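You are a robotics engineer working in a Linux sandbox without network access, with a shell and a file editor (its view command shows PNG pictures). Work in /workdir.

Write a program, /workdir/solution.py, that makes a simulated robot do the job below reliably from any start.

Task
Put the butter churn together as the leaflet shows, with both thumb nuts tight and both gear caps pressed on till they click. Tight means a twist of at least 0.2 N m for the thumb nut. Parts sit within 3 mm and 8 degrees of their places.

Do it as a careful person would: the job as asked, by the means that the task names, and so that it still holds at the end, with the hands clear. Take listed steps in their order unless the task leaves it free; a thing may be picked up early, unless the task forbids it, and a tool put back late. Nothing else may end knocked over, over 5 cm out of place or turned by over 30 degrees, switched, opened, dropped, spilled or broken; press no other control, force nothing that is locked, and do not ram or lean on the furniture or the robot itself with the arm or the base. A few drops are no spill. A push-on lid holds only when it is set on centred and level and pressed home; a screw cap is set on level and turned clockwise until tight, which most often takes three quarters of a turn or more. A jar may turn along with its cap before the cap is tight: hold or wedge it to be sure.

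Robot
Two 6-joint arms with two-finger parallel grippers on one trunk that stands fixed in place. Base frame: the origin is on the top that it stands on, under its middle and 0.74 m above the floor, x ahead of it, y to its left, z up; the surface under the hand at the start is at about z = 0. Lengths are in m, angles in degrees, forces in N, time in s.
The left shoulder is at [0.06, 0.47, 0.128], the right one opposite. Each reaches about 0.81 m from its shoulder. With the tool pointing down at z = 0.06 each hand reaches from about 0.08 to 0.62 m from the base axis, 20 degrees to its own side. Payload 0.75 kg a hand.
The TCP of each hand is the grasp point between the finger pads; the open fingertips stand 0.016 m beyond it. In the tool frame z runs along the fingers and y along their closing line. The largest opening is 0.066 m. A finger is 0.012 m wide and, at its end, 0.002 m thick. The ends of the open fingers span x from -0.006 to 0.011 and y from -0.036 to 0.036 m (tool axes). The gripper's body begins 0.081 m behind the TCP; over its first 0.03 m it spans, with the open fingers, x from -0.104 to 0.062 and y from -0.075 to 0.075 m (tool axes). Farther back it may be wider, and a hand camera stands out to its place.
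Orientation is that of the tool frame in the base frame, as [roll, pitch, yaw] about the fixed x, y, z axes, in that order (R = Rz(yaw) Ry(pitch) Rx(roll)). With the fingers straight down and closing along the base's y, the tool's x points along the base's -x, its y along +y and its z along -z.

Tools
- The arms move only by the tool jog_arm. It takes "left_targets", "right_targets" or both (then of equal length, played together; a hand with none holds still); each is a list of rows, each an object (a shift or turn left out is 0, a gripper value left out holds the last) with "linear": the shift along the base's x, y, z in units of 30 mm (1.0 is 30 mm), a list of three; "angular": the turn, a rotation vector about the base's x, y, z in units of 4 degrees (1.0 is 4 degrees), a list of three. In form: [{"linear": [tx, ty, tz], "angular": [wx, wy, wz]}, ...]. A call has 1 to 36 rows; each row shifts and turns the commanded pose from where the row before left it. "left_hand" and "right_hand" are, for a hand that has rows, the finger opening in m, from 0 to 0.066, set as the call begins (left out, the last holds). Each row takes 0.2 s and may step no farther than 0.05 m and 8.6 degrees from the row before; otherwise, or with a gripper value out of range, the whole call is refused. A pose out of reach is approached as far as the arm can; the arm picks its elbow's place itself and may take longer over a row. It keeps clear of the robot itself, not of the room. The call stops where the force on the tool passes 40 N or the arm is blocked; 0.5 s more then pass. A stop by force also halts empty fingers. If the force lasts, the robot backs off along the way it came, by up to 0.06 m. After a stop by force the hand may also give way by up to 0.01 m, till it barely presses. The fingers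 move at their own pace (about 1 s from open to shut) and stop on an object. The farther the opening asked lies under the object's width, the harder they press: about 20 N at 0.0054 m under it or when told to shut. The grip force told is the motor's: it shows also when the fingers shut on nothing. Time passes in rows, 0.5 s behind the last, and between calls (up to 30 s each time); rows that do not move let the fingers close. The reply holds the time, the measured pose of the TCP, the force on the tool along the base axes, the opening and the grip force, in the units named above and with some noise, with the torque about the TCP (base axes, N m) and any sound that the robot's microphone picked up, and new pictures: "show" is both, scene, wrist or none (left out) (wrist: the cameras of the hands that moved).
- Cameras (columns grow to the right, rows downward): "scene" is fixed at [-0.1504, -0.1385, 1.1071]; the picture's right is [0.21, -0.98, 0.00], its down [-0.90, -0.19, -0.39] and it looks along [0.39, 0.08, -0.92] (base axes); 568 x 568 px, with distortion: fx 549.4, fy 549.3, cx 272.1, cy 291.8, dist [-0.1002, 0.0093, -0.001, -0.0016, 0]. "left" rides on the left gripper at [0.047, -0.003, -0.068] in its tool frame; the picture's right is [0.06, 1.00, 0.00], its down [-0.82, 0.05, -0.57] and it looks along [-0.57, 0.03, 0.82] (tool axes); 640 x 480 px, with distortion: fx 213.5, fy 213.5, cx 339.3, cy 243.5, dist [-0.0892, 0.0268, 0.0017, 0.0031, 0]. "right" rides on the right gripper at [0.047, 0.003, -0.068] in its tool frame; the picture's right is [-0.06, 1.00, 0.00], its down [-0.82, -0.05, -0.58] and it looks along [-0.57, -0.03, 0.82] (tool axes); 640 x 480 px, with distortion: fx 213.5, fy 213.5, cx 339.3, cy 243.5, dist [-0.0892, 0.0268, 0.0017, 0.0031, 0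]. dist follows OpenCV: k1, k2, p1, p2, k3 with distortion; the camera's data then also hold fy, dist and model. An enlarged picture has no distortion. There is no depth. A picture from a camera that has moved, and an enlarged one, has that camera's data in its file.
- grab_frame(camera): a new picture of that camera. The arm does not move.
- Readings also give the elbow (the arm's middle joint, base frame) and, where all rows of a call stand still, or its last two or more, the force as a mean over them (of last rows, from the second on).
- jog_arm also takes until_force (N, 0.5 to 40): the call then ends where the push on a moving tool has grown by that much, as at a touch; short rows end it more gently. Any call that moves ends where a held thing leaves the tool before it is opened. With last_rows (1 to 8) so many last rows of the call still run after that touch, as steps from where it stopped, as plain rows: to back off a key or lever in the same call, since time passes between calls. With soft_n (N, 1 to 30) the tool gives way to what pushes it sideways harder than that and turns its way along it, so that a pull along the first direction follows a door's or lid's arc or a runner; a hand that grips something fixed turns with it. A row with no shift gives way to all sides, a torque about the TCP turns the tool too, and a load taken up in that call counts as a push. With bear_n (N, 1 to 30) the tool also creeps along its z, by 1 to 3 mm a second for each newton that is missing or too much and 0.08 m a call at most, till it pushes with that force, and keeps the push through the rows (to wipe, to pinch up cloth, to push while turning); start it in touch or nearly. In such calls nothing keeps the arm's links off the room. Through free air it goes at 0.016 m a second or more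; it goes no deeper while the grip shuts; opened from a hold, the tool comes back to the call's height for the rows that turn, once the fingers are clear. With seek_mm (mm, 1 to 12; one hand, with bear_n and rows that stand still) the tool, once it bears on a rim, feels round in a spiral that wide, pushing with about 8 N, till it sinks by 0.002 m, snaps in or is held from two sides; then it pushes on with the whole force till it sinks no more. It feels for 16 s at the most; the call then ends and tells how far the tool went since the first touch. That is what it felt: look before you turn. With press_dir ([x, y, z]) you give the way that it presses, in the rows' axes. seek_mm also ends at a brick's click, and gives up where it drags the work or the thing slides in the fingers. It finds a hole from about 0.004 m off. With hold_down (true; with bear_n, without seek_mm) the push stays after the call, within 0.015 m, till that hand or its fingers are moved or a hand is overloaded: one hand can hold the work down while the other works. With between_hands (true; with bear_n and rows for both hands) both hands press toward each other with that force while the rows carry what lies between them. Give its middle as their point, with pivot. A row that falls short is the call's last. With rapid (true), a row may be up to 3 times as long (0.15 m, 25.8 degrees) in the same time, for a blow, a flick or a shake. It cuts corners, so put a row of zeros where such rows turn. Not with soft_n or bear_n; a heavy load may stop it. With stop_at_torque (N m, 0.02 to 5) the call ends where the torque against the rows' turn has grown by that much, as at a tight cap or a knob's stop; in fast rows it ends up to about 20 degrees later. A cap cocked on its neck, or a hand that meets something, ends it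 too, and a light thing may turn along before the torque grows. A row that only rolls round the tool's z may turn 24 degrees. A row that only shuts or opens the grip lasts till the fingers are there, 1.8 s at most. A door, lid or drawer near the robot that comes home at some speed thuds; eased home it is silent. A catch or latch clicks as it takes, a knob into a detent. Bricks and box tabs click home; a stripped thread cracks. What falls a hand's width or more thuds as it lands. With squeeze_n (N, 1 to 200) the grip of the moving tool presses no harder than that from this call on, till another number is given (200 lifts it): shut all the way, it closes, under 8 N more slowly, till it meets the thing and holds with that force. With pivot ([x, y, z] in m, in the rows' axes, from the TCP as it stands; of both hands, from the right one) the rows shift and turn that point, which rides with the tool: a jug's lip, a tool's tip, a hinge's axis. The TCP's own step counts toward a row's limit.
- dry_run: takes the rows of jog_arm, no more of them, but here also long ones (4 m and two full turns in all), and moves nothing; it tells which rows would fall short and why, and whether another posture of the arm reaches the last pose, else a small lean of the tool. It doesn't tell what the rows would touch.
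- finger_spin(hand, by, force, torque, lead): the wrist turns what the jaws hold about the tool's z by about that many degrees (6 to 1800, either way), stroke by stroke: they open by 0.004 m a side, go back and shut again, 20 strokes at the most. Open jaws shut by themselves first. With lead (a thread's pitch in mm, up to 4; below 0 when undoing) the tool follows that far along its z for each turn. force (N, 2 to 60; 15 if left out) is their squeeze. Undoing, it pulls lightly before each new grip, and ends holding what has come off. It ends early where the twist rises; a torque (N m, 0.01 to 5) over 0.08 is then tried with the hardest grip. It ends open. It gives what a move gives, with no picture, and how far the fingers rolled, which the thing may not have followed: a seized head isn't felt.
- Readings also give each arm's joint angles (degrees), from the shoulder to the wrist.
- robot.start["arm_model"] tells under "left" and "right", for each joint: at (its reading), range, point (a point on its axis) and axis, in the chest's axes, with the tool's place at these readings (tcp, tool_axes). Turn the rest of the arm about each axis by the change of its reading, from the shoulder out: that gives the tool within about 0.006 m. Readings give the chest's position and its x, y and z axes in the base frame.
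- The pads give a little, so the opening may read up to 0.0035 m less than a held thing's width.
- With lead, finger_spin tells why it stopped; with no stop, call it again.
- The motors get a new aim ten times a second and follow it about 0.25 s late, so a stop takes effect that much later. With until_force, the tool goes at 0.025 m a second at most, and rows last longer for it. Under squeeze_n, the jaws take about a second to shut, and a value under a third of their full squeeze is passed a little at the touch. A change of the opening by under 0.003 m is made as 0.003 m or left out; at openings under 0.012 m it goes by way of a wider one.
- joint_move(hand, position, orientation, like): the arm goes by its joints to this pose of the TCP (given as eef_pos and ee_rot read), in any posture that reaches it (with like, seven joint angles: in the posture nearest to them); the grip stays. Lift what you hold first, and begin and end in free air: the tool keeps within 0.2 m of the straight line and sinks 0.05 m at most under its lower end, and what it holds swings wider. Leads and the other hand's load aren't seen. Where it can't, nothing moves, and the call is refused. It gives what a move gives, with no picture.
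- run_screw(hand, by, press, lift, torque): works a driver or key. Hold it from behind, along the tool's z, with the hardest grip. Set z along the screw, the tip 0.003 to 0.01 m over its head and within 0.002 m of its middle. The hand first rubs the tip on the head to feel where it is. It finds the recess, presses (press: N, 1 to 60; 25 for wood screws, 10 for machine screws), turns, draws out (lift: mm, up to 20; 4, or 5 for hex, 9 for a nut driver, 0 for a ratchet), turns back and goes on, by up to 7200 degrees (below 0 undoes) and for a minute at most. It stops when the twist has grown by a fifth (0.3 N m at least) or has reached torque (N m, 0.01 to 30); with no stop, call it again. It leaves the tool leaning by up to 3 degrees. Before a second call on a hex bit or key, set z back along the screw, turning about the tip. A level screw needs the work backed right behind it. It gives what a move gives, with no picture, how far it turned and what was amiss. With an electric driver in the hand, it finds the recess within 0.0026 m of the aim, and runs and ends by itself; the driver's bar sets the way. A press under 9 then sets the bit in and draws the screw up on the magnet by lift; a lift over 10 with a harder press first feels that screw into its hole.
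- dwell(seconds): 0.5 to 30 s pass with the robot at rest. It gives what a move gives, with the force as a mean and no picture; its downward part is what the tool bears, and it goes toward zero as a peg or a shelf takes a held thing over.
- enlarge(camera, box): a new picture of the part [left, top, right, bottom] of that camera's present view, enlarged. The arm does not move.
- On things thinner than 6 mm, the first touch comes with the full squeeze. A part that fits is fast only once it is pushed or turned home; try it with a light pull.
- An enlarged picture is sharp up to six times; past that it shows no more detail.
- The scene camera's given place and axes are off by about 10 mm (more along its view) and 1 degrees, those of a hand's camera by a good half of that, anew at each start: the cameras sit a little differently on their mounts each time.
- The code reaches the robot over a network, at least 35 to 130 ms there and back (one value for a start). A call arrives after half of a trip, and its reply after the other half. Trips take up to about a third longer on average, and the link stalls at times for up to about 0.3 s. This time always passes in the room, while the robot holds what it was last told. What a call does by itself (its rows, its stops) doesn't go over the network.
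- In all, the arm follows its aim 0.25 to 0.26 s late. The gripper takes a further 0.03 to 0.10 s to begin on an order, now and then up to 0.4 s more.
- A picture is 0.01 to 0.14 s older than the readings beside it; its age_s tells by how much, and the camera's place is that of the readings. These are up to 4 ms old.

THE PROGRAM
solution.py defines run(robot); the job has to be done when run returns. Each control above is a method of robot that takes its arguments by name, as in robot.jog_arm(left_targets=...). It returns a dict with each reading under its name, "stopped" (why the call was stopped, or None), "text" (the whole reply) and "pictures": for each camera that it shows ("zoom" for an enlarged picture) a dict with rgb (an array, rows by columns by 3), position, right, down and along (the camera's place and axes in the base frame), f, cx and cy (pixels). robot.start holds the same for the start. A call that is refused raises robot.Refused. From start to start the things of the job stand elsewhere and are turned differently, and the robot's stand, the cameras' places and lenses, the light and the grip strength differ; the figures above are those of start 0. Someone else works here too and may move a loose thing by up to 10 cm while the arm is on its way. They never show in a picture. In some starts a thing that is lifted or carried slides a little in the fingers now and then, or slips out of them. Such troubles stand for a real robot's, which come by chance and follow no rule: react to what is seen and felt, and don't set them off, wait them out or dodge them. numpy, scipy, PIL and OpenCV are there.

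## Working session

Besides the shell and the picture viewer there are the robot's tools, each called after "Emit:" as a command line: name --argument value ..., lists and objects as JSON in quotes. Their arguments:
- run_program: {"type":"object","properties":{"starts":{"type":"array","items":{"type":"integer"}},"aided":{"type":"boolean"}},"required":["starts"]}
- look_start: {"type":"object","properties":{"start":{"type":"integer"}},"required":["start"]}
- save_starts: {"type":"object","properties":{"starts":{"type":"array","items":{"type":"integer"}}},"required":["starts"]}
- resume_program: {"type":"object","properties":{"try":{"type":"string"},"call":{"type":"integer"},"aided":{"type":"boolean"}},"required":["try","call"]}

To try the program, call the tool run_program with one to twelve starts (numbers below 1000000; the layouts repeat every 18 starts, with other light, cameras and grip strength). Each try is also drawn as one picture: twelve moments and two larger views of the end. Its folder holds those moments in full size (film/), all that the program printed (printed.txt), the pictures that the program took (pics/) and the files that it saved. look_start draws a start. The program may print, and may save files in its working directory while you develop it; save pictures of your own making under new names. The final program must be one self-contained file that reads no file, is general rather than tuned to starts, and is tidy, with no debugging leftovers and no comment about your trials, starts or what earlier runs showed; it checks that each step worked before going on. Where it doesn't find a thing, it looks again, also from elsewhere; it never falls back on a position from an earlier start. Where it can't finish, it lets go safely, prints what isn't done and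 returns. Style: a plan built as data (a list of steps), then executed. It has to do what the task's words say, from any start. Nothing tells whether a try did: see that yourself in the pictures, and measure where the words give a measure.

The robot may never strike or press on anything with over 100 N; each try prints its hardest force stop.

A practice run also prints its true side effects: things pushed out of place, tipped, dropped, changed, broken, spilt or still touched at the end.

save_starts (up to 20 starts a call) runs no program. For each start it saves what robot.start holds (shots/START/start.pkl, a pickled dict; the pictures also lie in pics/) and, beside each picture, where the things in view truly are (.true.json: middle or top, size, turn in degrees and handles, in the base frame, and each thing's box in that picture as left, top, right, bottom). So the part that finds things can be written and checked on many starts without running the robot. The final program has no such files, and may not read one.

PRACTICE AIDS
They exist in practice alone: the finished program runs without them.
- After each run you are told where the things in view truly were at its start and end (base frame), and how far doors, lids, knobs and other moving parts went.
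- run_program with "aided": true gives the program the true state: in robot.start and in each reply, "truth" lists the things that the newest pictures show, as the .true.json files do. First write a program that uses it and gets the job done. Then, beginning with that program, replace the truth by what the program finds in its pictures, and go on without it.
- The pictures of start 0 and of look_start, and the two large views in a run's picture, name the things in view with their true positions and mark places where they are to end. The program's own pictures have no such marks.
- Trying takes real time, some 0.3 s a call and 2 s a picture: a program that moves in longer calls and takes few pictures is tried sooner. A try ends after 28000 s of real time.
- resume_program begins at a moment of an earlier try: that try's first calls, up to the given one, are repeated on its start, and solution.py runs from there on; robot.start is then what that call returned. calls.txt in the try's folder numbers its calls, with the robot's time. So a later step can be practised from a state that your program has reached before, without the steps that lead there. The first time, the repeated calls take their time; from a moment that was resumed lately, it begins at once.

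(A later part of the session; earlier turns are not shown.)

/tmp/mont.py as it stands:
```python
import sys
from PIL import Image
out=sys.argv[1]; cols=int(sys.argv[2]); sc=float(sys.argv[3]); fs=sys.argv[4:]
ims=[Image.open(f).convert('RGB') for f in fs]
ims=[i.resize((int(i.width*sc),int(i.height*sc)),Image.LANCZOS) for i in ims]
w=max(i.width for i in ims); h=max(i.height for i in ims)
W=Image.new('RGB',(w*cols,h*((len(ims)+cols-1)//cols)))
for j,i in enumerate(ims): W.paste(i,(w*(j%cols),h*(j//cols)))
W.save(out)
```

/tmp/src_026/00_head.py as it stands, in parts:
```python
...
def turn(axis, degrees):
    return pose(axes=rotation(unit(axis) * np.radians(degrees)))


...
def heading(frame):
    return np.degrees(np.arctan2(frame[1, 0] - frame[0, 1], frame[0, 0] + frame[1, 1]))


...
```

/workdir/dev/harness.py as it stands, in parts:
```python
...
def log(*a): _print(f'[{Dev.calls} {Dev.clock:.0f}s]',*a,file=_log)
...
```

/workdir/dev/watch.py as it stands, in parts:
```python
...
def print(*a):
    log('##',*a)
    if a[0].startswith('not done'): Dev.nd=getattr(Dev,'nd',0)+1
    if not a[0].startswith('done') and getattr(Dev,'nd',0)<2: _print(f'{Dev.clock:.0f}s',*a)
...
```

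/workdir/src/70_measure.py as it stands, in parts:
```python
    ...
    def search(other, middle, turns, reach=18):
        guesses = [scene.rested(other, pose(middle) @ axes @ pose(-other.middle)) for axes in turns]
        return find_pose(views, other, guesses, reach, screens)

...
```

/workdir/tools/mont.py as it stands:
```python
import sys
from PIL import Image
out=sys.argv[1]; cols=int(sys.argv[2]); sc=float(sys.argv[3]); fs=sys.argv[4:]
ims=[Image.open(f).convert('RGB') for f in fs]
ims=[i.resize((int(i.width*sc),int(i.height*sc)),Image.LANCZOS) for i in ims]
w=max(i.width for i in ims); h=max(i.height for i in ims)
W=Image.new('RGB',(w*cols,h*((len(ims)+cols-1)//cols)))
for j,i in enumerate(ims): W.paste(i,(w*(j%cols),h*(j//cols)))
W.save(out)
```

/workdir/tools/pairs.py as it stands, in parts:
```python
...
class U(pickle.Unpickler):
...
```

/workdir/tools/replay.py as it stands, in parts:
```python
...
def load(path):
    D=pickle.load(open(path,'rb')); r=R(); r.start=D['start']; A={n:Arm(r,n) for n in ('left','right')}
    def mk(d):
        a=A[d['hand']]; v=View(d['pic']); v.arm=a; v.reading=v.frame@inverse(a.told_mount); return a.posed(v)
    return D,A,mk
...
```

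```bash
cd /workdir; grep -n "##\|STEP" runs/029_start6/log.txt | sed -n 1,30p | cut -c1-140; awk '/STEP 4/{f=1} f{print} /CHECKPOINT 4/{exit}' runs/029_start6/log.txt | cut -c1-250
```

```text
6:[33 38s] STEP 0 stand the shaft in the jar's bearing
14:[59 105s] ## setback (stand the shaft in the jar's bearing): a part slipped out of the left hand
18:[91 140s] STEP 0 stand the shaft in the jar's bearing
36:[153 243s] ## done: stand the shaft in the jar's bearing
37:[153 243s] STEP 1 slide a paddle onto the shaft
57:[242 332s] ## done: slide a paddle onto the shaft
58:[242 332s] STEP 2 slide the spacer onto the shaft
67:[272 374s] ## setback (slide the spacer onto the shaft): a part slipped out of the left hand
71:[304 413s] STEP 2 slide the spacer onto the shaft
89:[393 528s] ## done: slide the spacer onto the shaft
90:[393 528s] STEP 3 slide the other paddle onto the shaft
110:[460 594s] ## done: slide the other paddle onto the shaft
111:[460 594s] STEP 4 set the lid onto the posts
127:[522 662s] ## setback (set the lid onto the posts): the lid is not on its seat
128:[522 662s] STEP 4 set the lid onto the posts
145:[592 729s] ## done: set the lid onto the posts
146:[592 729s] STEP 5 set a thumb nut onto the left post
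164:[656 800s] ## done: set a thumb nut onto the left post
165:[656 800s] STEP 6 tighten the left thumb nut
208:[775 999s] ## done: tighten the left thumb nut
209:[775 999s] STEP 7 set the other thumb nut onto the right post
217:[794 1031s] ## setback (set the other thumb nut onto the right post): a part slipped out of the right hand
221:[826 1066s] STEP 7 set the other thumb nut onto the right post
238:[885 1168s] ## done: set the other thumb nut onto the right post
239:[885 1168s] STEP 8 tighten the right thumb nut
282:[1013 1370s] ## done: tighten the right thumb nut
283:[1013 1370s] STEP 9 slide the bushing into the lid
301:[1080 1445s] ## done: slide the bushing into the lid
302:[1080 1445s] STEP 10 set the small gear onto the shaft
322:[1144 1521s] ## done: set the small gear onto the shaft
[460 594s] STEP 4 set the lid onto the posts
[460 594s]   WAY lid [ 391. -270.   33.] right cost 10.8 jaws 38 pick az 148 slant 1 slack 39 | end az 145 slant 0 slack 11 at [321.  -3. 123.] 0.2s
[466 609s]   loose lid s=0.63 n=758 d= [-0.8  1.4  2.2 -0.5 -0.1 -0.1] mid [ 393.  -269.5   32.7] yaw -92 tilt 1  TRUE [ 397. -270.   31.] foot 12 yaw -92 tilt 0 [lid:0.63] 4.3s
[466 609s]   WAY lid [ 393. -270.   33.] right cost 10.8 jaws 38 pick az 148 slant 1 slack 39 | end az 145 slant 0 slack 11 at [321.  -3. 123.] 0.2s
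[471 619s]   approach 24.4 in 4: off [ 0.8 -0.3 25. ] F [ 0.2 -0.6  1. ] rot [ 0.1 -0.3 -0.3] open 38.0
[476 623s]   sink -0.2 True in 5: off [-0.5  0.3 -0.1] F [0.1 1.3 0.7] rot [-0.1  0.1  0.1] open 38.0 behind 1.3
[479 625s]   load lid s=0.72 n=194 d= [ 0.1  0.2  0.1  0.5 -0.1  0.6] mid [ 392.3 -269.7   32.6] yaw -91 tilt 0 open 20.7 grip 33.0 TRUE [ 397. -270.   31.] foot 12 yaw -91 tilt 0 [lid:0.72] 0.1s
[482 630s]   load lid s=0.73 n=193 d= [ 0.   0.1  0.2  0.3  0.2 -0.2] mid [324.4   1.2 195.9] yaw -94 tilt 2 open 20.7 grip 32.6 TRUE [330.   3. 193.] foot 171 yaw -94 tilt 2 [lid:0.73] 0.1s
[488 634s]   fit churn churn s=0.28 n=44 d= [-0.2 -1.6  0.2 -0.   0.  -0.5] at [319.2  -2.7   1.6] yaw -95 tilt 0.0
[490 636s]   load lid s=0.73 n=193 d= [-0.  -0.  -0.1 -0.1 -0.  -0. ] mid [317.7 -11.8 182.4] yaw -95 tilt 1 open 20.7 grip 33.4 TRUE [324. -11. 179.] foot 159 yaw -95 tilt 1 [lid:0.73] 0.1s
[499 643s]   approach 28.5 in 9: off [-0.3  0.5 29.7] F [-0.1 -1.7 -0.9] rot [0. 0. 0.] open 20.7
[506 648s]   sink 20.5 True in 7: off [-1.7  1.4 20.7] F [-0.7  0.5  9.4] rot [ 0.7 -0.3  0.2] open 20.9 behind 4.1
[514 654s]   sink -1.5 False in 8: off [-3.7  1.6  2.9] F [-3.5 -0.4 14.7] rot [ 0.1 -0.   0.6] open 22.3 behind 8.7
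[522 662s]   fit churn churn s=0.37 n=493 d= [ 3.3 -3.4 -1.5 -0.  -0.   2.3] at [315.5  -5.7   0. ] yaw -93 tilt 0.0
[522 662s]   fit fitted lid s=0.27 n=779 d= [ 1.3 -4.1  2.8 -5.4  0.4  1.1] at [311.3  -6.9 124.3] yaw -91 tilt 5.4
[522 662s]   INSPECT lid height inf miss [-4.1 -1.1  2.8] TRUE [315.  -4. 137.] foot 118 yaw -101 tilt 0 TRUE [324.  -6.  72.] foot 0 yaw -94 tilt 0
[522 662s] ## setback (set the lid onto the posts): the lid is not on its seat
[522 662s] STEP 4 set the lid onto the posts
[522 662s]   WAY lid [313.  -7. 142.] right cost 12.5 jaws 38 pick az -151 slant 6 slack 18 | end az -153 slant 10 slack 19 at [315.  -6. 122.] 0.3s
[527 670s]   loose lid s=0.69 n=747 d= [-1.8 -1.6 -1.9  4.6  0.1 -9.8] mid [309.8  -5.1 140.6] yaw -101 tilt 1  TRUE [315.  -4. 137.] foot 118 yaw -101 tilt 0 [lid:0.69] 5.9s
[527 670s]   WAY lid [310.  -5. 141.] right cost 12.8 jaws 38 pick az -161 slant 9 slack 17 | end az -153 slant 10 slack 19 at [315.  -6. 122.] 0.3s
[532 680s]   approach 24.5 in 4: off [-1.5 -0.4 24.8] F [-0.1 -0.7 -1.7] rot [ 0.1 -0.2 -0. ] open 38.0
[538 685s]   sink -0.2 True in 6: off [ 0.5 -1.2 -0.2] F [-0.6  0.3  0.5] rot [ 0.   0.1 -0.1] open 38.0 behind 6.5
[541 687s]   load lid s=0.68 n=247 d= [ 2.2  1.5 -0.2  0.6 -0.5  0.7] mid [310.3  -6.  140.1] yaw -100 tilt 0 open 20.5 grip 33.5 TRUE [316.  -6. 137.] foot 118 yaw -100 tilt 0 [lid:0.68] 0.1s
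[544 690s]   load lid s=0.68 n=247 d= [ 0.1 -0.2 -0.3 -0.4 -0.1  0.1] mid [314.   -2.4 182. ] yaw -93 tilt 1 open 20.5 grip 32.9 TRUE [320.  -2. 179.] foot 158 yaw -93 tilt 1 [lid:0.68] 0.1s
[550 695s]   fit churn churn s=0.56 n=191 d= [ 0.7  2.3  0.8 -0.1  0.  -1.1] at [317.8  -6.6   0.9] yaw -94 tilt 0.1
[552 698s]   load lid s=0.68 n=252 d= [ 0.1 -0.  -0.1 -0.2 -0.   0. ] mid [317.3 -12.4 199.4] yaw -94 tilt 0 open 20.5 grip 32.7 TRUE [323. -11. 196.] foot 177 yaw -94 tilt 0 [lid:0.68] 0.1s
[569 711s]   approach 28.5 in 17: off [-0.5  0.3 27.3] F [-0.6 -2.2 -2.4] rot [-0.2  0.   0.4] open 20.5
[574 714s]   sink 20.5 True in 5: off [ 0.7  0.6 20.4] F [2.  4.3 0.7] rot [-0.  -0.1 -0. ] open 20.5 behind 1.6
[584 722s]   sink -1.5 False in 10: off [ 0.6 -0.2  0.1] F [1.1 3.6 6.4] rot [ 0.8 -0.8 -0.1] open 20.5 behind 8.8
[592 729s]   fit churn churn s=0.52 n=632 d= [ 0.2 -0.4 -0.7 -0.1 -0.   0.4] at [317.4  -6.7   0.2] yaw -94 tilt 0.1
[592 729s]   fit fitted lid s=0.67 n=795 d= [ 1.7 -0.6  1.1 -1.2  0.1  0.4] at [316.8  -8.3 122.7] yaw -93 tilt 1.2
[592 729s]   INSPECT lid height 1.1 miss [-0.8 -1.6  1.1] TRUE [323.  -7. 137.] foot 118 yaw -94 tilt 0 TRUE [323.  -6.  72.] foot 0 yaw -94 tilt 0
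[592 729s] CHECKPOINT 4 call 592
```

```bash
cd /workdir && awk '/STEP 6/{f=1} f{print} /CHECKPOINT 6/{exit}' runs/029_start10/log.txt | cut -c1-220; echo; awk '/STEP 8/{f=1} f{print} /CHECKPOINT 8/{exit}' runs/029_start12/log.txt | cut -c1-220 | tail -32
```

```text
[553 619s] STEP 6 tighten the left thumb nut
[560 638s]   fit churn churn s=0.42 n=885 d= [-3.4  0.1  1.1 -0.2 -0.2 -0.6] at [318.3 -41.7   0.1] yaw -91 tilt 0.2
[560 638s]   fit fitted thumb nut s=0.75 n=153 d= [-0.5  0.4  6.4  0.1 -0.2  0.4] at [319.8  36.7 133.4] yaw 44 tilt 0.3
[560 638s]   INSPECT thumb nut height 6.4 miss [-0.6 -0.1  6.4] TRUE [315.  33. 139.] foot 132 yaw -152 tilt 0 TRUE [313. -45.  72.] foot 0 yaw -92 tilt 0
[567 647s]   approach 12.0 in 6: off [ 0.8 -0.8 11.2] F [-0.4  0.1  1.1] rot [-0.1 -0.  -0.1] open 38.1
[570 650s]   sink 1.0 True in 3: off [ 0.5  0.2 -0.7] F [ 0.3 -0.1  1.2] rot [0.2 0.1 0. ] open 38.1 behind 0.2
[573 653s]   fit pinch_nut thumb nut s=0.68 n=98 d= [ 0.5 -0.7  0.1 -0.  -0.   0.2] at [320.6  36.6 133.5] yaw 44 tilt 0.0
[581 660s]   settle in 8: off [ 0.8 -0.1 -0.1] F [ 0.4 -0.8 -0.3] rot [-0.1  0.  -0. ] open 38.1
[583 669s]   stroke 331 asked 0.15 stopped False spin 166 F [-0.1 -0.4 -1.1] T [-0.03, 0.07, 0.03] open 24.9 27.2 TRUE [315.  33. 138.] foot 131 yaw -119 tilt 0
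[586 674s]   fit pinch_nut thumb nut s=0.68 n=98 d= [-0.1 -0.1 -0.7 -0.1 -0.1  2.3] at [320.6  36.5 132.8] yaw 46 tilt 0.1
[593 680s]   settle in 7: off [ 0.8  0.3 -1. ] F [ 1.6 -1.1  1.3] rot [ 0.1 -0.  -0. ] open 39.0
[595 689s]   stroke 332 asked 0.15 stopped False spin 166 F [0.7 0.3 1. ] T [-0.05, -0.04, 0.06] open 24.9 26.9 TRUE [315.  33. 137.] foot 130 yaw -82 tilt 0
[598 694s]   fit pinch_nut thumb nut s=0.67 n=97 d= [ 0.2  0.3 -1.1  0.   0.1  6.9] at [320.5  36.8 131.7] yaw 53 tilt 0.1
[604 700s]   settle in 6: off [ 1.4 -0.6 -1.9] F [ 2.  -3.4  0.2] rot [ 0.1 -0.4 -0.2] open 38.7
[606 709s]   stroke 331 asked 0.15 stopped False spin 166 F [-1.8  1.7 -1.6] T [-0.11, 0.01, 0.05] open 24.9 27.2 TRUE [313.  35. 136.] foot 129 yaw -47 tilt 0
[609 714s]   fit pinch_nut thumb nut s=0.68 n=97 d= [ 0.4  2.4 -1.  -0.1  0.1  5.2] at [318.8  38.6 130.7] yaw 59 tilt 0.1
[611 716s]   settle in 2: off [ 0.8 -0.2  1.8] F [-2.2  1.9 -2. ] rot [-0.1 -0.2  0.5] open 39.0
[613 725s]   stroke 331 asked 0.15 stopped False spin 165 F [ 0.4 -2.1  0.8] T [-0.11, 0.09, 0.07] open 24.9 27.1 TRUE [313.  35. 136.] foot 129 yaw -11 tilt 0
[616 730s]   fit pinch_nut thumb nut s=0.67 n=97 d= [ 0.1  0.5 -0.3 -0.  -0.1  6.5] at [318.5  39.  130.4] yaw 65 tilt 0.1
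[620 734s]   settle in 4: off [ 0.6  0.9 -0.6] F [-1.7  2.  -0.7] rot [0.3 0.1 0.3] open 39.0
[622 743s]   stroke 332 asked 0.15 stopped False spin 166 F [0.3 1.2 1.9] T [0.06, -0.13, 0.09] open 24.9 26.6 TRUE [313.  35. 135.] foot 128 yaw 25 tilt 0
[625 748s]   fit pinch_nut thumb nut s=0.13 n=43 d= [ -2.9 -11.2  -0.6   0.   -0.    7.4] at [327.4  31.6 129.8] yaw 73 tilt 0.1
[625 748s] ## setback (tighten the left thumb nut): the thumb nut is not to be seen between the fingers
[627 751s] STEP 6 tighten the left thumb nut
[633 761s]   fit churn churn s=0.19 n=823 d= [-3.3  8.9  4.2  0.   0.1  0.3] at [325.9 -36.3   4.3] yaw -91 tilt 0.1
[633 761s] ## setback (tighten the left thumb nut): the stand is not where it was
[663 801s]   calib 0.86 [array([ 0.7, -0. , -0.1, -0.1,  0.1,  0.8]), array([ 1.3, -0.1,  0.1, -2.5, -2.9,  5.1])] 5s
[663 801s]   fit find_stand churn s=0.45 n=1804 d= [174.2 -31.4  -2.6   0.1  -0.1   2.4] at [331.7 -41.7  -1.9] yaw -95 tilt 0.3
[663 801s]   things stand [332. -41.  70.] | lid [332. -41. 138.] | pacer [333. -41.  78.] | b nut [338.  37. 135.] | shaft [332. -41.  90.] | addle [332. -41.  96.] | addle [332. -41.  59.] | wheel [ 294. -423.   34.] |
[663 801s] STEP 6 tighten the left thumb nut
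[670 843s]   fit churn churn s=0.45 n=886 d= [-3.  -0.2  1.8  0.  -0.1  0.4] at [331.7 -38.7  -0.1] yaw -95 tilt 0.1
[670 843s]   fit fitted thumb nut s=0.74 n=148 d= [ 0.2  0.3  2.   0.4 -0.2 -3.9] at [337.6  39.5 129.1] yaw 58 tilt 0.4
[670 843s]   INSPECT thumb nut height 2.0 miss [-0.1  0.3  2. ] TRUE [333.  35. 134.] foot 127 yaw -63 tilt 0 TRUE [326. -42.  72.] foot 0 yaw -95 tilt 0
[679 854s]   approach 12.0 in 8: off [ 0.7  0.2 12.6] F [-1.4  2.3  0.3] rot [-0.1  0.1  0.1] open 39.0
[681 856s]   sink 1.0 True in 2: off [ 0.5  0.4 -0.1] F [ 0.7 -2.4  1.3] rot [0.1 0.2 0.1] open 39.0 behind 0.0
[684 860s]   fit pinch_nut thumb nut s=0.67 n=97 d= [ 0.4 -0.1 -0.1  0.1  0.  -0.1] at [337.9  39.9 129. ] yaw 58 tilt 0.1
[690 865s]   settle in 6: off [-0.3 -0.5 -0.4] F [-0.3 -0.4 -1.9] rot [0.1 0.  0. ] open 39.0
[692 874s]   stroke 332 asked 0.15 stopped False spin 166 F [-2.2  2.1 -1.2] T [0.0, 0.0, 0.08] open 25.5 26.8 TRUE [332.  37. 133.] foot 126 yaw -37 tilt 0
[695 879s]   fit pinch_nut thumb nut s=0.68 n=98 d= [ 0.2  0.  -1.2 -0.1  0.  -4.4] at [338.   40.1 127.8] yaw 54 tilt 0.1
[701 884s]   settle in 6: off [-0.1  0.4 -1. ] F [0.  1.  1.7] rot [ 0.2  0.2 -0. ] open 38.4
[703 891s]   stroke 331 asked 0.15 stopped True spin 26 F [-0.4 -0.8 -0.7] T [-0.01, 0.0, -0.23] open 24.9 26.9 TRUE [332.  37. 133.] foot 126 yaw 131 tilt 0
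[706 894s]   fit pinch_nut thumb nut s=0.66 n=97 d= [ 0.1  0.3 -0.3 -0.1  0.   3.1] at [337.9  40.3 127.5] yaw 57 tilt 0.1
[709 897s]   settle in 3: off [-0.6  0.1 -0.6] F [ 2.  -1.9  1.1] rot [0.3 0.1 0.3] open 39.0
[711 903s]   stroke 36 asked 0.28 stopped True spin -147 F [ 0.2 -1.   0.3] T [0.01, 0.08, 0.01] open 24.9 27.7 TRUE [332.  37. 133.] foot 126 yaw 126 tilt 0
[714 905s]   fit pinch_nut thumb nut s=0.65 n=98 d= [ 0.2 -0.4 -0.  -0.1  0.1 -4.7] at [338.3  40.3 127.4] yaw 52 tilt 0.1
[723 912s]   settle in 9: off [-0.1  1.8 -3.1] F [-0.2  1.2 -0.1] rot [ 0.4  0.2 -0. ] open 39.0
[725 918s]   stroke 36 asked 0.28 stopped True spin -147 F [ 0.5  0.4 -0.5] T [0.04, 0.11, -0.04] open 24.9 27.2 TRUE [332.  37. 133.] foot 126 yaw 126 tilt 0
[728 920s]   fit pinch_nut thumb nut s=0.64 n=98 d= [-0.1  0.1  0.  -0.1 -0.  -0.8] at [338.3  40.3 127.5] yaw 51 tilt 0.1
[731 922s]   settle in 3: off [ 1.  -0.8 -0.3] F [ 2.8 -3.6  1.3] rot [-0.2 -0.1  0.3] open 39.0
[733 928s]   stroke 36 asked None stopped False spin -131 F [ 2.7 -6.9  0.1] T [0.02, 0.02, 0.28] open 25.5 27.7 TRUE [332.  37. 133.] foot 126 yaw 123 tilt 0
[736 931s]   fit pinch_nut thumb nut s=0.65 n=98 d= [-0.1  0.2 -0.1 -0.1  0.1 12.4] at [338.   40.3 127.4] yaw 64 tilt 0.1
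[740 935s]   settle in 4: off [-0.4 -0.4  0.9] F [-1.1  1.8 -0.7] rot [-0.2 -0.1  0.2] open 38.7
[742 941s]   stroke 36 asked None stopped False spin -129 F [-0.4 -3.  -0.5] T [-0.02, 0.03, 0.27] open 25.8 27.0 TRUE [332.  37. 133.] foot 126 yaw 122 tilt 0
[749 946s]   fit churn churn s=0.54 n=699 d= [ 0.1 -0.4  0.  -0.1  0.   0.3] at [331.8 -38.   -0. ] yaw -94 tilt 0.1
[749 946s]   fit fitted thumb nut s=0.76 n=190 d= [ 0.3  0.3  0.3  0.1 -0.1 -0.9] at [337.5  40.1 127.6] yaw 63 tilt 0.2
[749 946s]   INSPECT thumb nut height 0.3 miss [-0.2  0.4  0.3] TRUE [332.  37. 133.] foot 126 yaw 122 tilt 0 TRUE [326. -41.  72.] foot 0 yaw -95 tilt 0
[749 946s] CHECKPOINT 6 call 749

[871 1088s]   settle in 4: off [ 0.  -0.5 -0.3] F [-0.7 -0.4 -1.4] rot [-0.1  0.1 -0. ] open 38.2
[873 1094s]   stroke 36 asked None stopped False spin -130 F [ 0.4 -1.2 -0.8] T [0.13, -0.05, 0.2] open 24.3 25.2 TRUE [256. -61. 133.] foot 126 yaw -132 tilt 0
[880 1100s]   fit churn churn s=0.21 n=869 d= [ 2.4  0.4  0.  -0.  -0.  -0.9] at [269.2  16.1  -0.3] yaw -92 tilt 0.0
[880 1100s] ## setback (tighten the right thumb nut): the stand is not where it was
[910 1139s]   calib 0.86 [array([ 1. , -0.1, -0.3, -2.6, -0.6,  0.1]), array([ 0.9,  0.6, -1. , -2.2, -0.8, -3.3])] 5s
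[910 1139s]   fit find_stand churn s=0.46 n=1781 d= [ 0.2  0.3 -1.  -0.2 -0.1 -4.9] at [267.9  15.5  -1. ] yaw -96 tilt 0.3
[910 1139s]   things stand [268.  15.  71.] | lid [268.  14. 139.] | pacer [269.  15.  79.] | b nut [276.  93. 134.] | shaft [268.  15.  91.] | addle [268.  15.  61.] | addle [269.  15.  97.] | b nut [261. -62. 134.] | w
[910 1139s] STEP 8 tighten the right thumb nut
[916 1172s]   fit churn churn s=0.51 n=868 d= [ 0.4  1.   1.1 -0.   0.   0.1] at [268.9  15.    0.1] yaw -96 tilt 0.1
[916 1172s]   fit fitted thumb nut s=0.65 n=187 d= [ 0.2 -0.2  0.5 -0.1  0.3  1.8] at [261.5 -63.  127.8] yaw 3 tilt 0.3
[916 1172s]   INSPECT thumb nut height 0.5 miss [ 0.2 -0.2  0.5] TRUE [256. -61. 133.] foot 126 yaw -132 tilt 0 TRUE [264.  17.  72.] foot 0 yaw -96 tilt 0
[922 1179s]   approach 12.0 in 5: off [ 0.2 -0.4 10.9] F [-0.4 -0.9 -1.2] rot [-0.2  0.1 -0. ] open 38.0
[925 1181s]   sink 1.0 True in 3: off [ 0.4  0.7 -0.2] F [1.1 2.1 1.6] rot [ 0.5 -0.1 -0. ] open 38.0 behind 3.5
[928 1184s]   fit pinch_nut thumb nut s=0.67 n=97 d= [ 0.6  1.3  0.1 -0.1  0.1 -0.1] at [262.  -61.7 127.9] yaw 3 tilt 0.1
[932 1188s]   settle in 4: off [ 0.2 -0.3  1.2] F [-0.8 -0.2 -0.2] rot [ 0.2 -0.1 -0.1] open 38.0
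[934 1190s]   stroke 331 asked 0.15 stopped True spin -160 F [1.  2.  0.9] T [0.04, -0.03, -0.22] open 25.1 24.8 TRUE [256. -61. 133.] foot 126 yaw -132 tilt 0
[937 1192s]   fit pinch_nut thumb nut s=0.67 n=98 d= [-0.2  0.2  0.2 -0.1  0.1 -0.1] at [261.8 -61.5 128.1] yaw 3 tilt 0.1
[941 1196s]   settle in 4: off [0.7 0.5 0.6] F [-1.  -0.6  0.6] rot [ 0.5 -0.2  0. ] open 38.0
[943 1200s]   stroke 36 asked 0.28 stopped True spin -156 F [ 0.2  0.1 -0.2] T [-0.09, 0.0, -0.11] open 25.1 25.0 TRUE [256. -61. 133.] foot 126 yaw -132 tilt 0
[946 1202s]   fit pinch_nut thumb nut s=0.68 n=97 d= [ 0.1  0.  -0.  -0.1  0.1 -0.4] at [261.9 -61.5 128. ] yaw 3 tilt 0.1
[948 1204s]   settle in 2: off [ 0.7 -0.2  0.5] F [-1.6  0.2  0.3] rot [ 0.2 -0.1  0.4] open 38.0
[950 1209s]   stroke 36 asked 0.28 stopped True spin -157 F [0.1 0.9 1.6] T [-0.09, 0.01, -0.1] open 25.1 25.4 TRUE [256. -61. 133.] foot 126 yaw -133 tilt 0
[953 1211s]   fit pinch_nut thumb nut s=0.68 n=98 d= [-0.3 -0.1  0.  -0.1  0.1 -0.4] at [261.6 -61.6 128. ] yaw 2 tilt 0.2
[955 1212s]   settle in 2: off [ 0.6 -0.6  0.4] F [-0.1 -0.4  0.4] rot [-0.1 -0.1  0.5] open 38.0
[957 1218s]   stroke 36 asked None stopped False spin -131 F [2.5 2.1 0.2] T [0.13, -0.11, 0.21] open 24.3 25.2 TRUE [255. -62. 133.] foot 126 yaw -134 tilt 0
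[960 1221s]   fit pinch_nut thumb nut s=0.66 n=98 d= [-1.4 -1.   0.1 -0.1  0.1 -1.6] at [260.3 -62.7 128.2] yaw 1 tilt 0.2
[962 1222s]   settle in 2: off [ 0.7 -0.1 -0. ] F [-0.3  0.2 -1.4] rot [-0.3  0.1  0.7] open 38.4
[964 1228s]   stroke 36 asked None stopped False spin -130 F [3.  1.7 1. ] T [0.19, -0.06, 0.25] open 24.1 25.3 TRUE [253. -63. 133.] foot 126 yaw -136 tilt 0
[971 1234s]   fit churn churn s=0.53 n=853 d= [ 2.5  1.5 -0.3 -0.1 -0.1 -2.3] at [268.9  12.7  -0.2] yaw -98 tilt 0.1
[971 1234s]   fit fitted thumb nut s=0.72 n=189 d= [ 0.1 -0.3  0.9 -0.2  0.4  0.7] at [258.5 -64.7 128. ] yaw -1 tilt 0.4
[971 1234s]   INSPECT thumb nut height 0.9 miss [ 0.1 -0.3  0.9] TRUE [253. -63. 133.] foot 126 yaw -136 tilt 0 TRUE [263.  14.  72.] foot 0 yaw -98 tilt 0
[971 1234s] CHECKPOINT 8 call 971
```

```bash
cd /workdir && ls runs/029_start10/dbg | grep -E "_(616|625|633)_" ; sed -n 620,627p runs/029_start10/calls.txt | cut -c1-200; ls runs/029_start6/dbg | grep -E "_(488|550|522)_.*jpg"; python3 tools/mont.py /tmp/m.png 4 0.6 $(ls runs/029_start10/dbg/*_616_*.jpg runs/029_start10/dbg/*_625_*.jpg runs/029_start6/dbg/*_488_*.jpg runs/029_start6/dbg/*_550_*.jpg); cat tools/churn.py
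```

```text
098_616_pinch_nut-thumb-nut.jpg
098_616_pinch_nut-thumb-nut.pkl
099_625_pinch_nut-thumb-nut.jpg
099_625_pinch_nut-thumb-nut.pkl
100_633_churn-churn.jpg
100_633_churn-churn.pkl
101_633_churn-churn.jpg
101_633_churn-churn.pkl
102_633_churn-churn.jpg
102_633_churn-churn.pkl
620 733.6 s jog_arm
621 735.4 s jog_arm
622 742.8 s jog_arm
623 744.0 s jog_arm
624 747.9 s jog_arm
625 748.0 s enlarge
626 749.4 s jog_arm
627 750.8 s jog_arm
077_488_churn-churn.jpg
078_488_churn-churn.jpg
079_488_churn-churn.jpg
081_522_churn-churn.jpg
082_522_churn-churn.jpg
083_522_churn-churn.jpg
084_522_fitted-lid.jpg
085_522_fitted-lid.jpg
090_550_churn-churn.jpg
091_550_churn-churn.jpg
092_550_churn-churn.jpg
exec(open('/workdir/tools/pairs.py').read())
import sys
rng=np.random.default_rng(0); part,parts=int(sys.argv[1]),int(sys.argv[2]); shifts=[float(a) for a in sys.argv[3:]]
jobs=[(k,fs) for k,fs in groups('runs/026_*/dbg/*_churn-*.pkl').items()]
for (run,call,tag),fs in jobs[part::parts]:
    if run.endswith('14') and 530<call<580: continue
    marks=[(int(m[2]),m[1]) for m in re.finditer(r'CHECKPOINT (\d+) call (\d+)',open(f'runs/{run}/log.txt').read()) if int(m[2])<call]
    if not marks: continue
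    vs=[loadview(f) for f in fs]; n=len(vs)//2 if len(vs)>3 else len(vs); truth=vs[0].places[0]; vs=vs[:n]
    line=logline(run,call,'fit churn'); old=re.search(r's=(\S+)',line)[1]; insp=bool(logline(run,call,'INSPECT'))
    out=[]
    if not insp:
        (_,_,t),ff=max(((k,f) for k,f in groups(f'runs/{run}/dbg/*_load-*.pkl').items() if k[1]<call),key=lambda e:e[0][1]); lv=loadview(ff[0])
        for v in vs: v.screens=v.screens+[(kind_of(t).shape,v.tool@inverse(lv.tool)@lv.places[0])]
    for d in shifts:
        scene,_=U(open(f'runs/{run}/state_{marks[-1][1]}.pkl','rb')).load()
        screens=[]
        g=groups(f'runs/{run}/dbg/*_{call}_fitted-*.pkl')
        off=shift(*polar(d,rng.uniform(0,360)))
        if insp and int(marks[-1][1]) not in (5,7,12,14):
            (_,_,t),ff=next(iter(g.items())); screens=[(kind_of(t).shape,off@loadview(ff[0]).places[0])]
        move_churn(scene,off@truth)
        fits=[]; bf=best_fit
        def best_fit(*a,**k):
            r=bf(*a,**k); fits.append(r); return r
        try: measure_churn(scene,vs,2 if insp else 0.3,10 if insp else 8,screens); p=scene.things[0].place; e=np.abs(apply(p,[(78,0,140),(-78,0,140)])-apply(truth,[(78,0,140),(-78,0,140)])).max(); res='ok' if e<4 else f'WRONG{e:.0f}'
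        except Lost: res='lost'
        best_fit=bf
        out.append(f"{d:.0f}:{res}({','.join('%.2f'%r.score for r in fits)})")
    print(run[-8:],call,'I' if insp else 'B',marks[-1][1],old,*out,flush=True)
```

View /tmp/m.png

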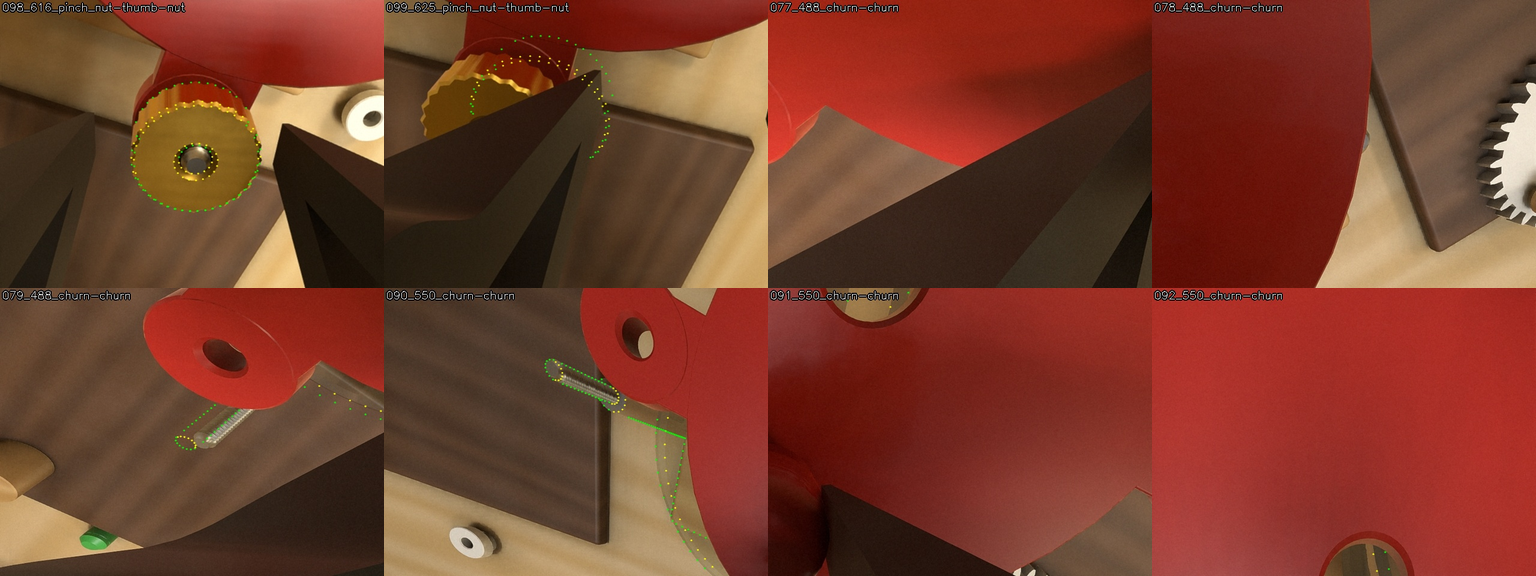

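```bash
cd /workdir && cat tools/pairs.py | head -40; python3 - <<'E'
exec(open('/workdir/tools/pairs.py').read())
import glob
for f in sorted(glob.glob('runs/029_start10/dbg/*pinch_nut*.pkl'))[:7]:
    d=pickle.load(open(f,'rb')); t=d['tool']; print(f[-40:],t[:3,3].round(1),np.degrees(t[:2,2]).round(1),round(heading(t@turn(Y,180))),d['opening'],d['places'][0][:3,3].round(1))
s,_=U(open('runs/029_start10/state_5.pkl','rb')).load()
for a in s.arms: print(a.name,a.offsets.round(1),a.flange.round(3),a.reading[:3,3])
E
grep -n "calib\|fingers" runs/029_start10/log.txt | head
```

```text
exec(open('/workdir/tools/plans.py').read().split("if __name__")[0])
import re
def loadview(f):
    d=pickle.load(open(f,'rb')); p=d['pic']; rgb=cv2.imdecode(p['png'],1)
    v=View(dict(rgb=rgb,f=p['f'],fy=p['fy'],cx=p['cx'],cy=p['cy'],dist=p['dist'],right=X,down=Y,along=Z),d['frame']); v.tool=d['tool']
    v.screens=[(g,v.tool) for g in fingers(round(d['opening']))] if d['tool'] is not None else []
    v.places=d['places']; v.file=f; return v
def groups(pattern):
    out={}
    for f in sorted(glob.glob(pattern)):
        run=f.split('/')[-3]; n,call,tag=os.path.basename(f)[:-4].split('_',2); out.setdefault((run,int(call),tag),[]).append(f)
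    return out
def kind_of(tag): return KINDS[tag.split('-',1)[1].replace('-',' ')]
def logline(run,call,word):
    return next((l for l in open(f'/workdir/runs/{run}/log.txt') if l.startswith(f'[{call} ') and word in l),'')
def truth_from(line):
    m=re.search(r'TRUE \[([^\]]*)\] foot (\S+) yaw (\S+) tilt (\S+)',line)
    return m and (np.array(m[1].split(),float),float(m[2]),float(m[3]),float(m[4]))
class U(pickle.Unpickler):
    def persistent_load(s,k): return R() if k=='R' else KINDS[k[1:]] if k[0]=='K' else SEATS[int(k[1:])] if k[0]=='S' else globals()[k[1:]]
def loadsurvey(run,n): return U(open(f"/workdir/runs/{run}/survey{n}.pkl","rb")).load()
rt10/dbg/094_573_pinch_nut-thumb-nut.pkl [318.8  39.9 151.2] [-0.4  1. ] 106 38.1 [320.6  36.6 133.5]
rt10/dbg/095_586_pinch_nut-thumb-nut.pkl [321.9  37.9 153.4] [ 0.2 -0.5] 106 39.0 [320.6  36.5 132.8]
rt10/dbg/096_598_pinch_nut-thumb-nut.pkl [318.3  40.  146.9] [-0.7  0.7] 105 38.699999999999996 [320.5  36.8 131.7]
rt10/dbg/097_609_pinch_nut-thumb-nut.pkl [320.9  38.9 150.3] [ 0.5 -0.4] 105 39.0 [318.8  38.6 130.7]
rt10/dbg/098_616_pinch_nut-thumb-nut.pkl [319.6  41.7 154.4] [ 0.2 -0.2] 106 39.0 [318.5  39.  130.4]
rt10/dbg/099_625_pinch_nut-thumb-nut.pkl [298.2  30.  145.6] [-1.2 -0.2] 103 37.8 [327.4  31.6 129.8]
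rt10/dbg/111_684_pinch_nut-thumb-nut.pkl [337.4  43.8 147.1] [-0.3  1.1] 108 39.0 [337.9  39.9 129. ]
left [ 0.7 -0.  -0.1 -0.   0.1  0.9] [[ 1.   -0.   -0.   -0.13]
 [ 0.    1.   -0.    0.11]
 [ 0.    0.    1.   -0.01]
 [ 0.    0.    0.    1.  ]] [239.7 541.9 274.9]
right [ 1.3 -0.2  0.1 -2.4 -2.9  5.1] [[ 1.   -0.   -0.   -0.23]
 [ 0.    1.    0.    0.12]
 [ 0.   -0.    1.   -0.  ]
 [ 0.    0.    0.    1.  ]] [263.   73.2 176.2]
1:[3 8s]   fingers left 0.96
2:[18 23s]   fingers right 0.94
3:[33 41s]   calib 0.82 [array([ 0.7, -0. , -0.1, -0. ,  0.1,  0.9]), array([ 1.3, -0.2,  0.1, -2.4, -2.9,  5.1])] 6s
161:[625 748s] ## setback (tighten the left thumb nut): the thumb nut is not to be seen between the fingers
165:[663 801s]   calib 0.86 [array([ 0.7, -0. , -0.1, -0.1,  0.1,  0.8]), array([ 1.3, -0.1,  0.1, -2.5, -2.9,  5.1])] 5s
```

```bash
cd /workdir && python3 - <<'E'
exec(open('/workdir/tools/pairs.py').read())
import glob
zs=[];xy=[];ns=[]
for f in glob.glob('runs/02[69]_*/log.txt'):
    for l in open(f):
        m=re.search(r'settle in (\d+): off \[([^\]]*)\]',l)
        if m: v=np.array(m[2].split(),float); zs.append(v[2]); xy.append(np.hypot(*v[:2])); ns.append(int(m[1]))
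print(len(zs),'settle z',np.percentile(zs,[0,1,5,50,95,99,100]),'xy',np.percentile(xy,[50,95,99,100]),'calls',np.mean(ns))
zs=[];xy=[]
for f in sorted(glob.glob('runs/02[69]_*/dbg/*pinch_nut*.pkl')):
    d=pickle.load(open(f,'rb')); t=d['tool']; p=d['places'][0]
    zs.append((t[2,3]-16-128,f[5:17])); xy.append(np.linalg.norm((t-p)[:2,3]))
print('tip over lid',[(round(a,1),b) for a,b in sorted(zs)[:25]]); print(np.percentile(xy,[50,90,95,99,100]))
E
```

```text
405 settle z [-3.8 -2.2 -1.   0.1  1.3  2.3  3.6] xy [0.71 1.65 2.28 2.77] calls 4.177777777777778
tip over lid [(np.float64(-3.2), '029_start9/d'), (np.float64(-0.6), '026_start1/d'), (np.float64(-0.5), '026_start16/'), (np.float64(-0.1), '029_start10/'), (np.float64(-0.1), '029_start12/'), (np.float64(-0.0), '026_start14/'), (np.float64(-0.0), '026_start14/'), (np.float64(0.0), '029_start8/d'), (np.float64(0.2), '029_start10/'), (np.float64(0.5), '026_start16/'), (np.float64(0.5), '029_start8/d'), (np.float64(0.7), '029_start9/d'), (np.float64(0.7), '029_start17/'), (np.float64(0.8), '026_start2/d'), (np.float64(0.9), '029_start17/'), (np.float64(0.9), '026_start2/d'), (np.float64(0.9), '029_start17/'), (np.float64(1.0), '026_start4/d'), (np.float64(1.0), '029_start6/d'), (np.float64(1.0), '026_start16/'), (np.float64(1.0), '029_start17/'), (np.float64(1.0), '029_start10/'), (np.float64(1.1), '029_start17/'), (np.float64(1.1), '029_start12/'), (np.float64(1.1), '026_start7/d')]
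[ 1.42  3.45  3.81  5.58 29.3 ]
```

```bash
cd /workdir && for d in runs/02[69]_*; do echo "$d: $(awk '/STEP 4/{f=1} f{print} /CHECKPOINT 4/{exit}' $d/log.txt | awk '/fit churn/{match($0,/s=.*\] at/); printf "%s | ", substr($0,RSTART,RLENGTH-3)} /sink 20|sink -1.5/{match($0,/sink.* rot/); printf "%s | ", substr($0,RSTART,RLENGTH-4)}' | sed 's/  */ /g' | cut -c1-330)"; done
```

```text
runs/026_start1: s=0.40 n=152 d= [ 0.2 0. -0.2 0. 0. 0.2] | sink 20.5 True in 9: off [ 0.5 -0.9 19.4] F [1.1 0.4 0.7] | sink -1.5 False in 8: off [-0.3 0.1 -0.1] F [ 0.7 0.5 10.3] | s=0.61 n=722 d= [ 0.5 0. -0.7 0. 0.1 0. ] | 
runs/026_start14: s=0.44 n=222 d= [ 1.3 0.7 -0.6 -0. -0. -0.2] | sink 20.5 True in 6: off [ 0.2 0.2 20.1] F [1. 0.7 0.1] | sink -1.5 False in 7: off [0.1 0.1 0.5] F [-0.6 -0.1 12.2] | s=0.56 n=685 d= [-0. -0.5 -0.1 -0.1 0. 0.1] | 
runs/026_start15: s=0.48 n=237 d= [ 0.2 -0.5 -0.3 -0. -0. -0. ] | sink 20.5 True in 4: off [ 0.3 -0. 20.8] F [ 1.4 1.3 -1.3] | sink -1.5 False in 8: off [0.6 0.3 0.3] F [ 0.7 -0.6 8.1] | s=0.51 n=542 d= [-0.4 -0.3 1.2 0.1 -0. -0. ] | 
runs/026_start16: s=0.38 n=211 d= [ 1.4 0.5 -1.4 -0. 0. -0.2] | sink 20.5 True in 10: off [-0.2 0.3 19.9] F [ 0.7 0.3 -1. ] | sink -1.5 False in 7: off [-0.3 0.3 0.3] F [-0.3 0.6 10.2] | s=0.63 n=641 d= [-0.3 -0.6 -0.8 -0.1 0. -0. ] | 
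runs/026_start2: s=0.44 n=212 d= [-0.6 0.3 -0.2 -0. -0. 0.1] | sink 20.5 True in 7: off [ 0.2 -0.3 20.4] F [ 0.1 -0.1 0.1] | sink -1.5 False in 8: off [-0.6 0.8 -0.7] F [0.9 0.3 9.6] | s=0.65 n=707 d= [ 0.1 -0.1 -1.1 -0.1 0. 0. ] | 
runs/026_start3: s=0.47 n=210 d= [ 1.2 0.5 -0.6 -0.1 -0. -0.5] | sink 20.5 True in 6: off [ 0.3 0.3 20.8] F [ 2.5 6.4 -0.4] | sink -1.5 False in 13: off [ 0.1 -0.3 -0.7] F [2.2 5.2 6.8] | s=0.56 n=627 d= [-0.1 -0.4 -0.4 -0.1 0.1 -0. ] | 
runs/026_start4: s=0.46 n=231 d= [ 0.4 -0.1 0.3 0. 0. 0. ] | sink 20.5 True in 9: off [ 0.5 -0.3 18.5] F [ 0.2 0.4 -0.2] | sink -1.5 False in 7: off [-0. 0.5 -0.3] F [-1.5 -0.5 10.3] | s=0.63 n=732 d= [-0.1 0.1 -0.5 -0. 0.1 -0.1] | 
runs/026_start7: s=0.41 n=146 d= [ 0.9 0.2 0.1 -0. 0. -0.2] | sink 20.5 True in 4: off [ 0.9 0.2 20.6] F [-0.1 0.3 -0.2] | sink -1.5 False in 7: off [ 0.3 0.4 -0.5] F [-0.7 1.1 10.4] | s=0.53 n=613 d= [-0.2 -0.4 -0.8 0. 0.1 -0.1] | 
runs/029_start0: s=0.31 n=54 d= [ 1.8 0.5 0.8 -0. 0. -0.6] | sink 20.5 True in 5: off [ 0.7 -0.1 20.2] F [1.5 5.2 0.2] | sink -1.5 False in 10: off [ 0.6 -0.4 0.1] F [1.1 4.2 7.1] | s=0.50 n=651 d= [ 0.1 -1.4 0. 0. -0. 0.9] | 
runs/029_start10: s=0.49 n=196 d= [ 3.2 -0.6 -1.3 -0. 0. 0.1] | sink 20.5 True in 9: off [-1.1 -0.7 19.7] F [-1. -1.9 -1.5] | sink -1.5 False in 8: off [-0.2 0.3 -0. ] F [0.2 0.8 9.2] | s=0.62 n=557 d= [-0.4 0. -0.7 -0. 0.1 0.1] | 
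runs/029_start11: s=0.42 n=175 d= [ 1.5 -0.1 1. -0. -0. -0.1] | sink 20.5 True in 5: off [-0.6 0.3 20. ] F [-0.1 1.5 -0.4] | sink -1.5 False in 10: off [-0.7 0.3 -0.5] F [1.6 2.9 9.2] | s=0.53 n=498 d= [ 0.1 -0.2 -0.9 -0. 0. 0. ] | 
runs/029_start12: s=0.37 n=62 d= [ 1. -0.1 -0.4 -0. 0. -0.2] | sink 20.5 True in 10: off [-0.1 -0.1 20.1] F [ 0.6 1.1 -0.3] | sink -1.5 False in 9: off [-0.5 -0. 0.2] F [ 0.5 1.7 10.3] | s=0.53 n=652 d= [ 0.1 0.3 -0.3 0. 0. 0.2] | 
runs/029_start13: s=0.54 n=338 d= [ 1.4 -0.9 -0.2 -0. 0. 0.2] | sink 20.5 True in 5: off [-0.3 1.1 20.4] F [2.1 5.6 0. ] | sink -1.5 False in 13: off [ 0.1 -0.5 -0.7] F [1.1 3.4 6.9] | s=0.61 n=634 d= [-0.5 -0.3 -1.2 -0. -0. 0.2] | 
runs/029_start17: s=0.54 n=57 d= [ 0.5 -0.8 -2.1 -0. -0. -0.2] | sink 20.5 True in 10: off [-0.1 0. 19.7] F [ 1.9 1.3 -0.4] | sink -1.5 False in 10: off [ 0.3 -0.5 -0.3] F [ 0.4 0.5 11. ] | s=0.66 n=744 d= [-0.5 0.3 -0.1 -0. -0. 0.1] | 
runs/029_start5: s=0.53 n=99 d= [ 1.2 -1.2 -0.9 0. -0. -0.2] | sink 20.5 True in 4: off [ 0.1 0.1 20.9] F [ 2.4 5. -0.1] | sink -1.5 False in 7: off [-0.3 0.1 6.8] F [2. 3.5 7.7] | sink -1.5 False in 4: off [ 0. 0.1 -0.2] F [2.4 2.4 9. ] | s=0.66 n=638 d= [-0.7 0.3 -0.3 -0. 0. -0. ] | 
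runs/029_start6: s=0.28 n=44 d= [-0.2 -1.6 0.2 -0. 0. -0.5] | sink 20.5 True in 7: off [-1.7 1.4 20.7] F [-0.7 0.5 9.4] | sink -1.5 False in 8: off [-3.7 1.6 2.9] F [-3.5 -0.4 14.7] | s=0.37 n=493 d= [ 3.3 -3.4 -1.5 -0. -0. 2.3] | s=0.56 n=191 d= [ 0.7 2.3 0.8 -0.1 0. -1.1] | sink 20.5 True in 5: off [ 0.7 0.6 20.4] F [2. 4.3 0.7] | sink -1.5 Fa
runs/029_start8: s=0.41 n=104 d= [-2. -0.8 0.2 -0. 0. 0.6] | sink 20.5 True in 4: off [-0.5 0.7 19.4] F [1.2 3.9 0.3] | sink -1.5 False in 14: off [-0.8 0.2 -1. ] F [-1.1 3.6 7.2] | s=0.59 n=616 d= [-1.2 -0.3 -1.4 -0.1 0. -0.6] | 
runs/029_start9: s=0.43 n=200 d= [-1.3 0.5 -0.3 -0. -0. -0.3] | sink 20.5 True in 9: off [-0.2 0. 20.7] F [0.4 1.9 0.1] | sink -1.5 False in 12: off [ 0.8 -0.3 -0.5] F [ 0.1 -0.7 11. ] | s=0.54 n=527 d= [ 0.1 0.5 -2. -0. 0. -0. ] | 
```

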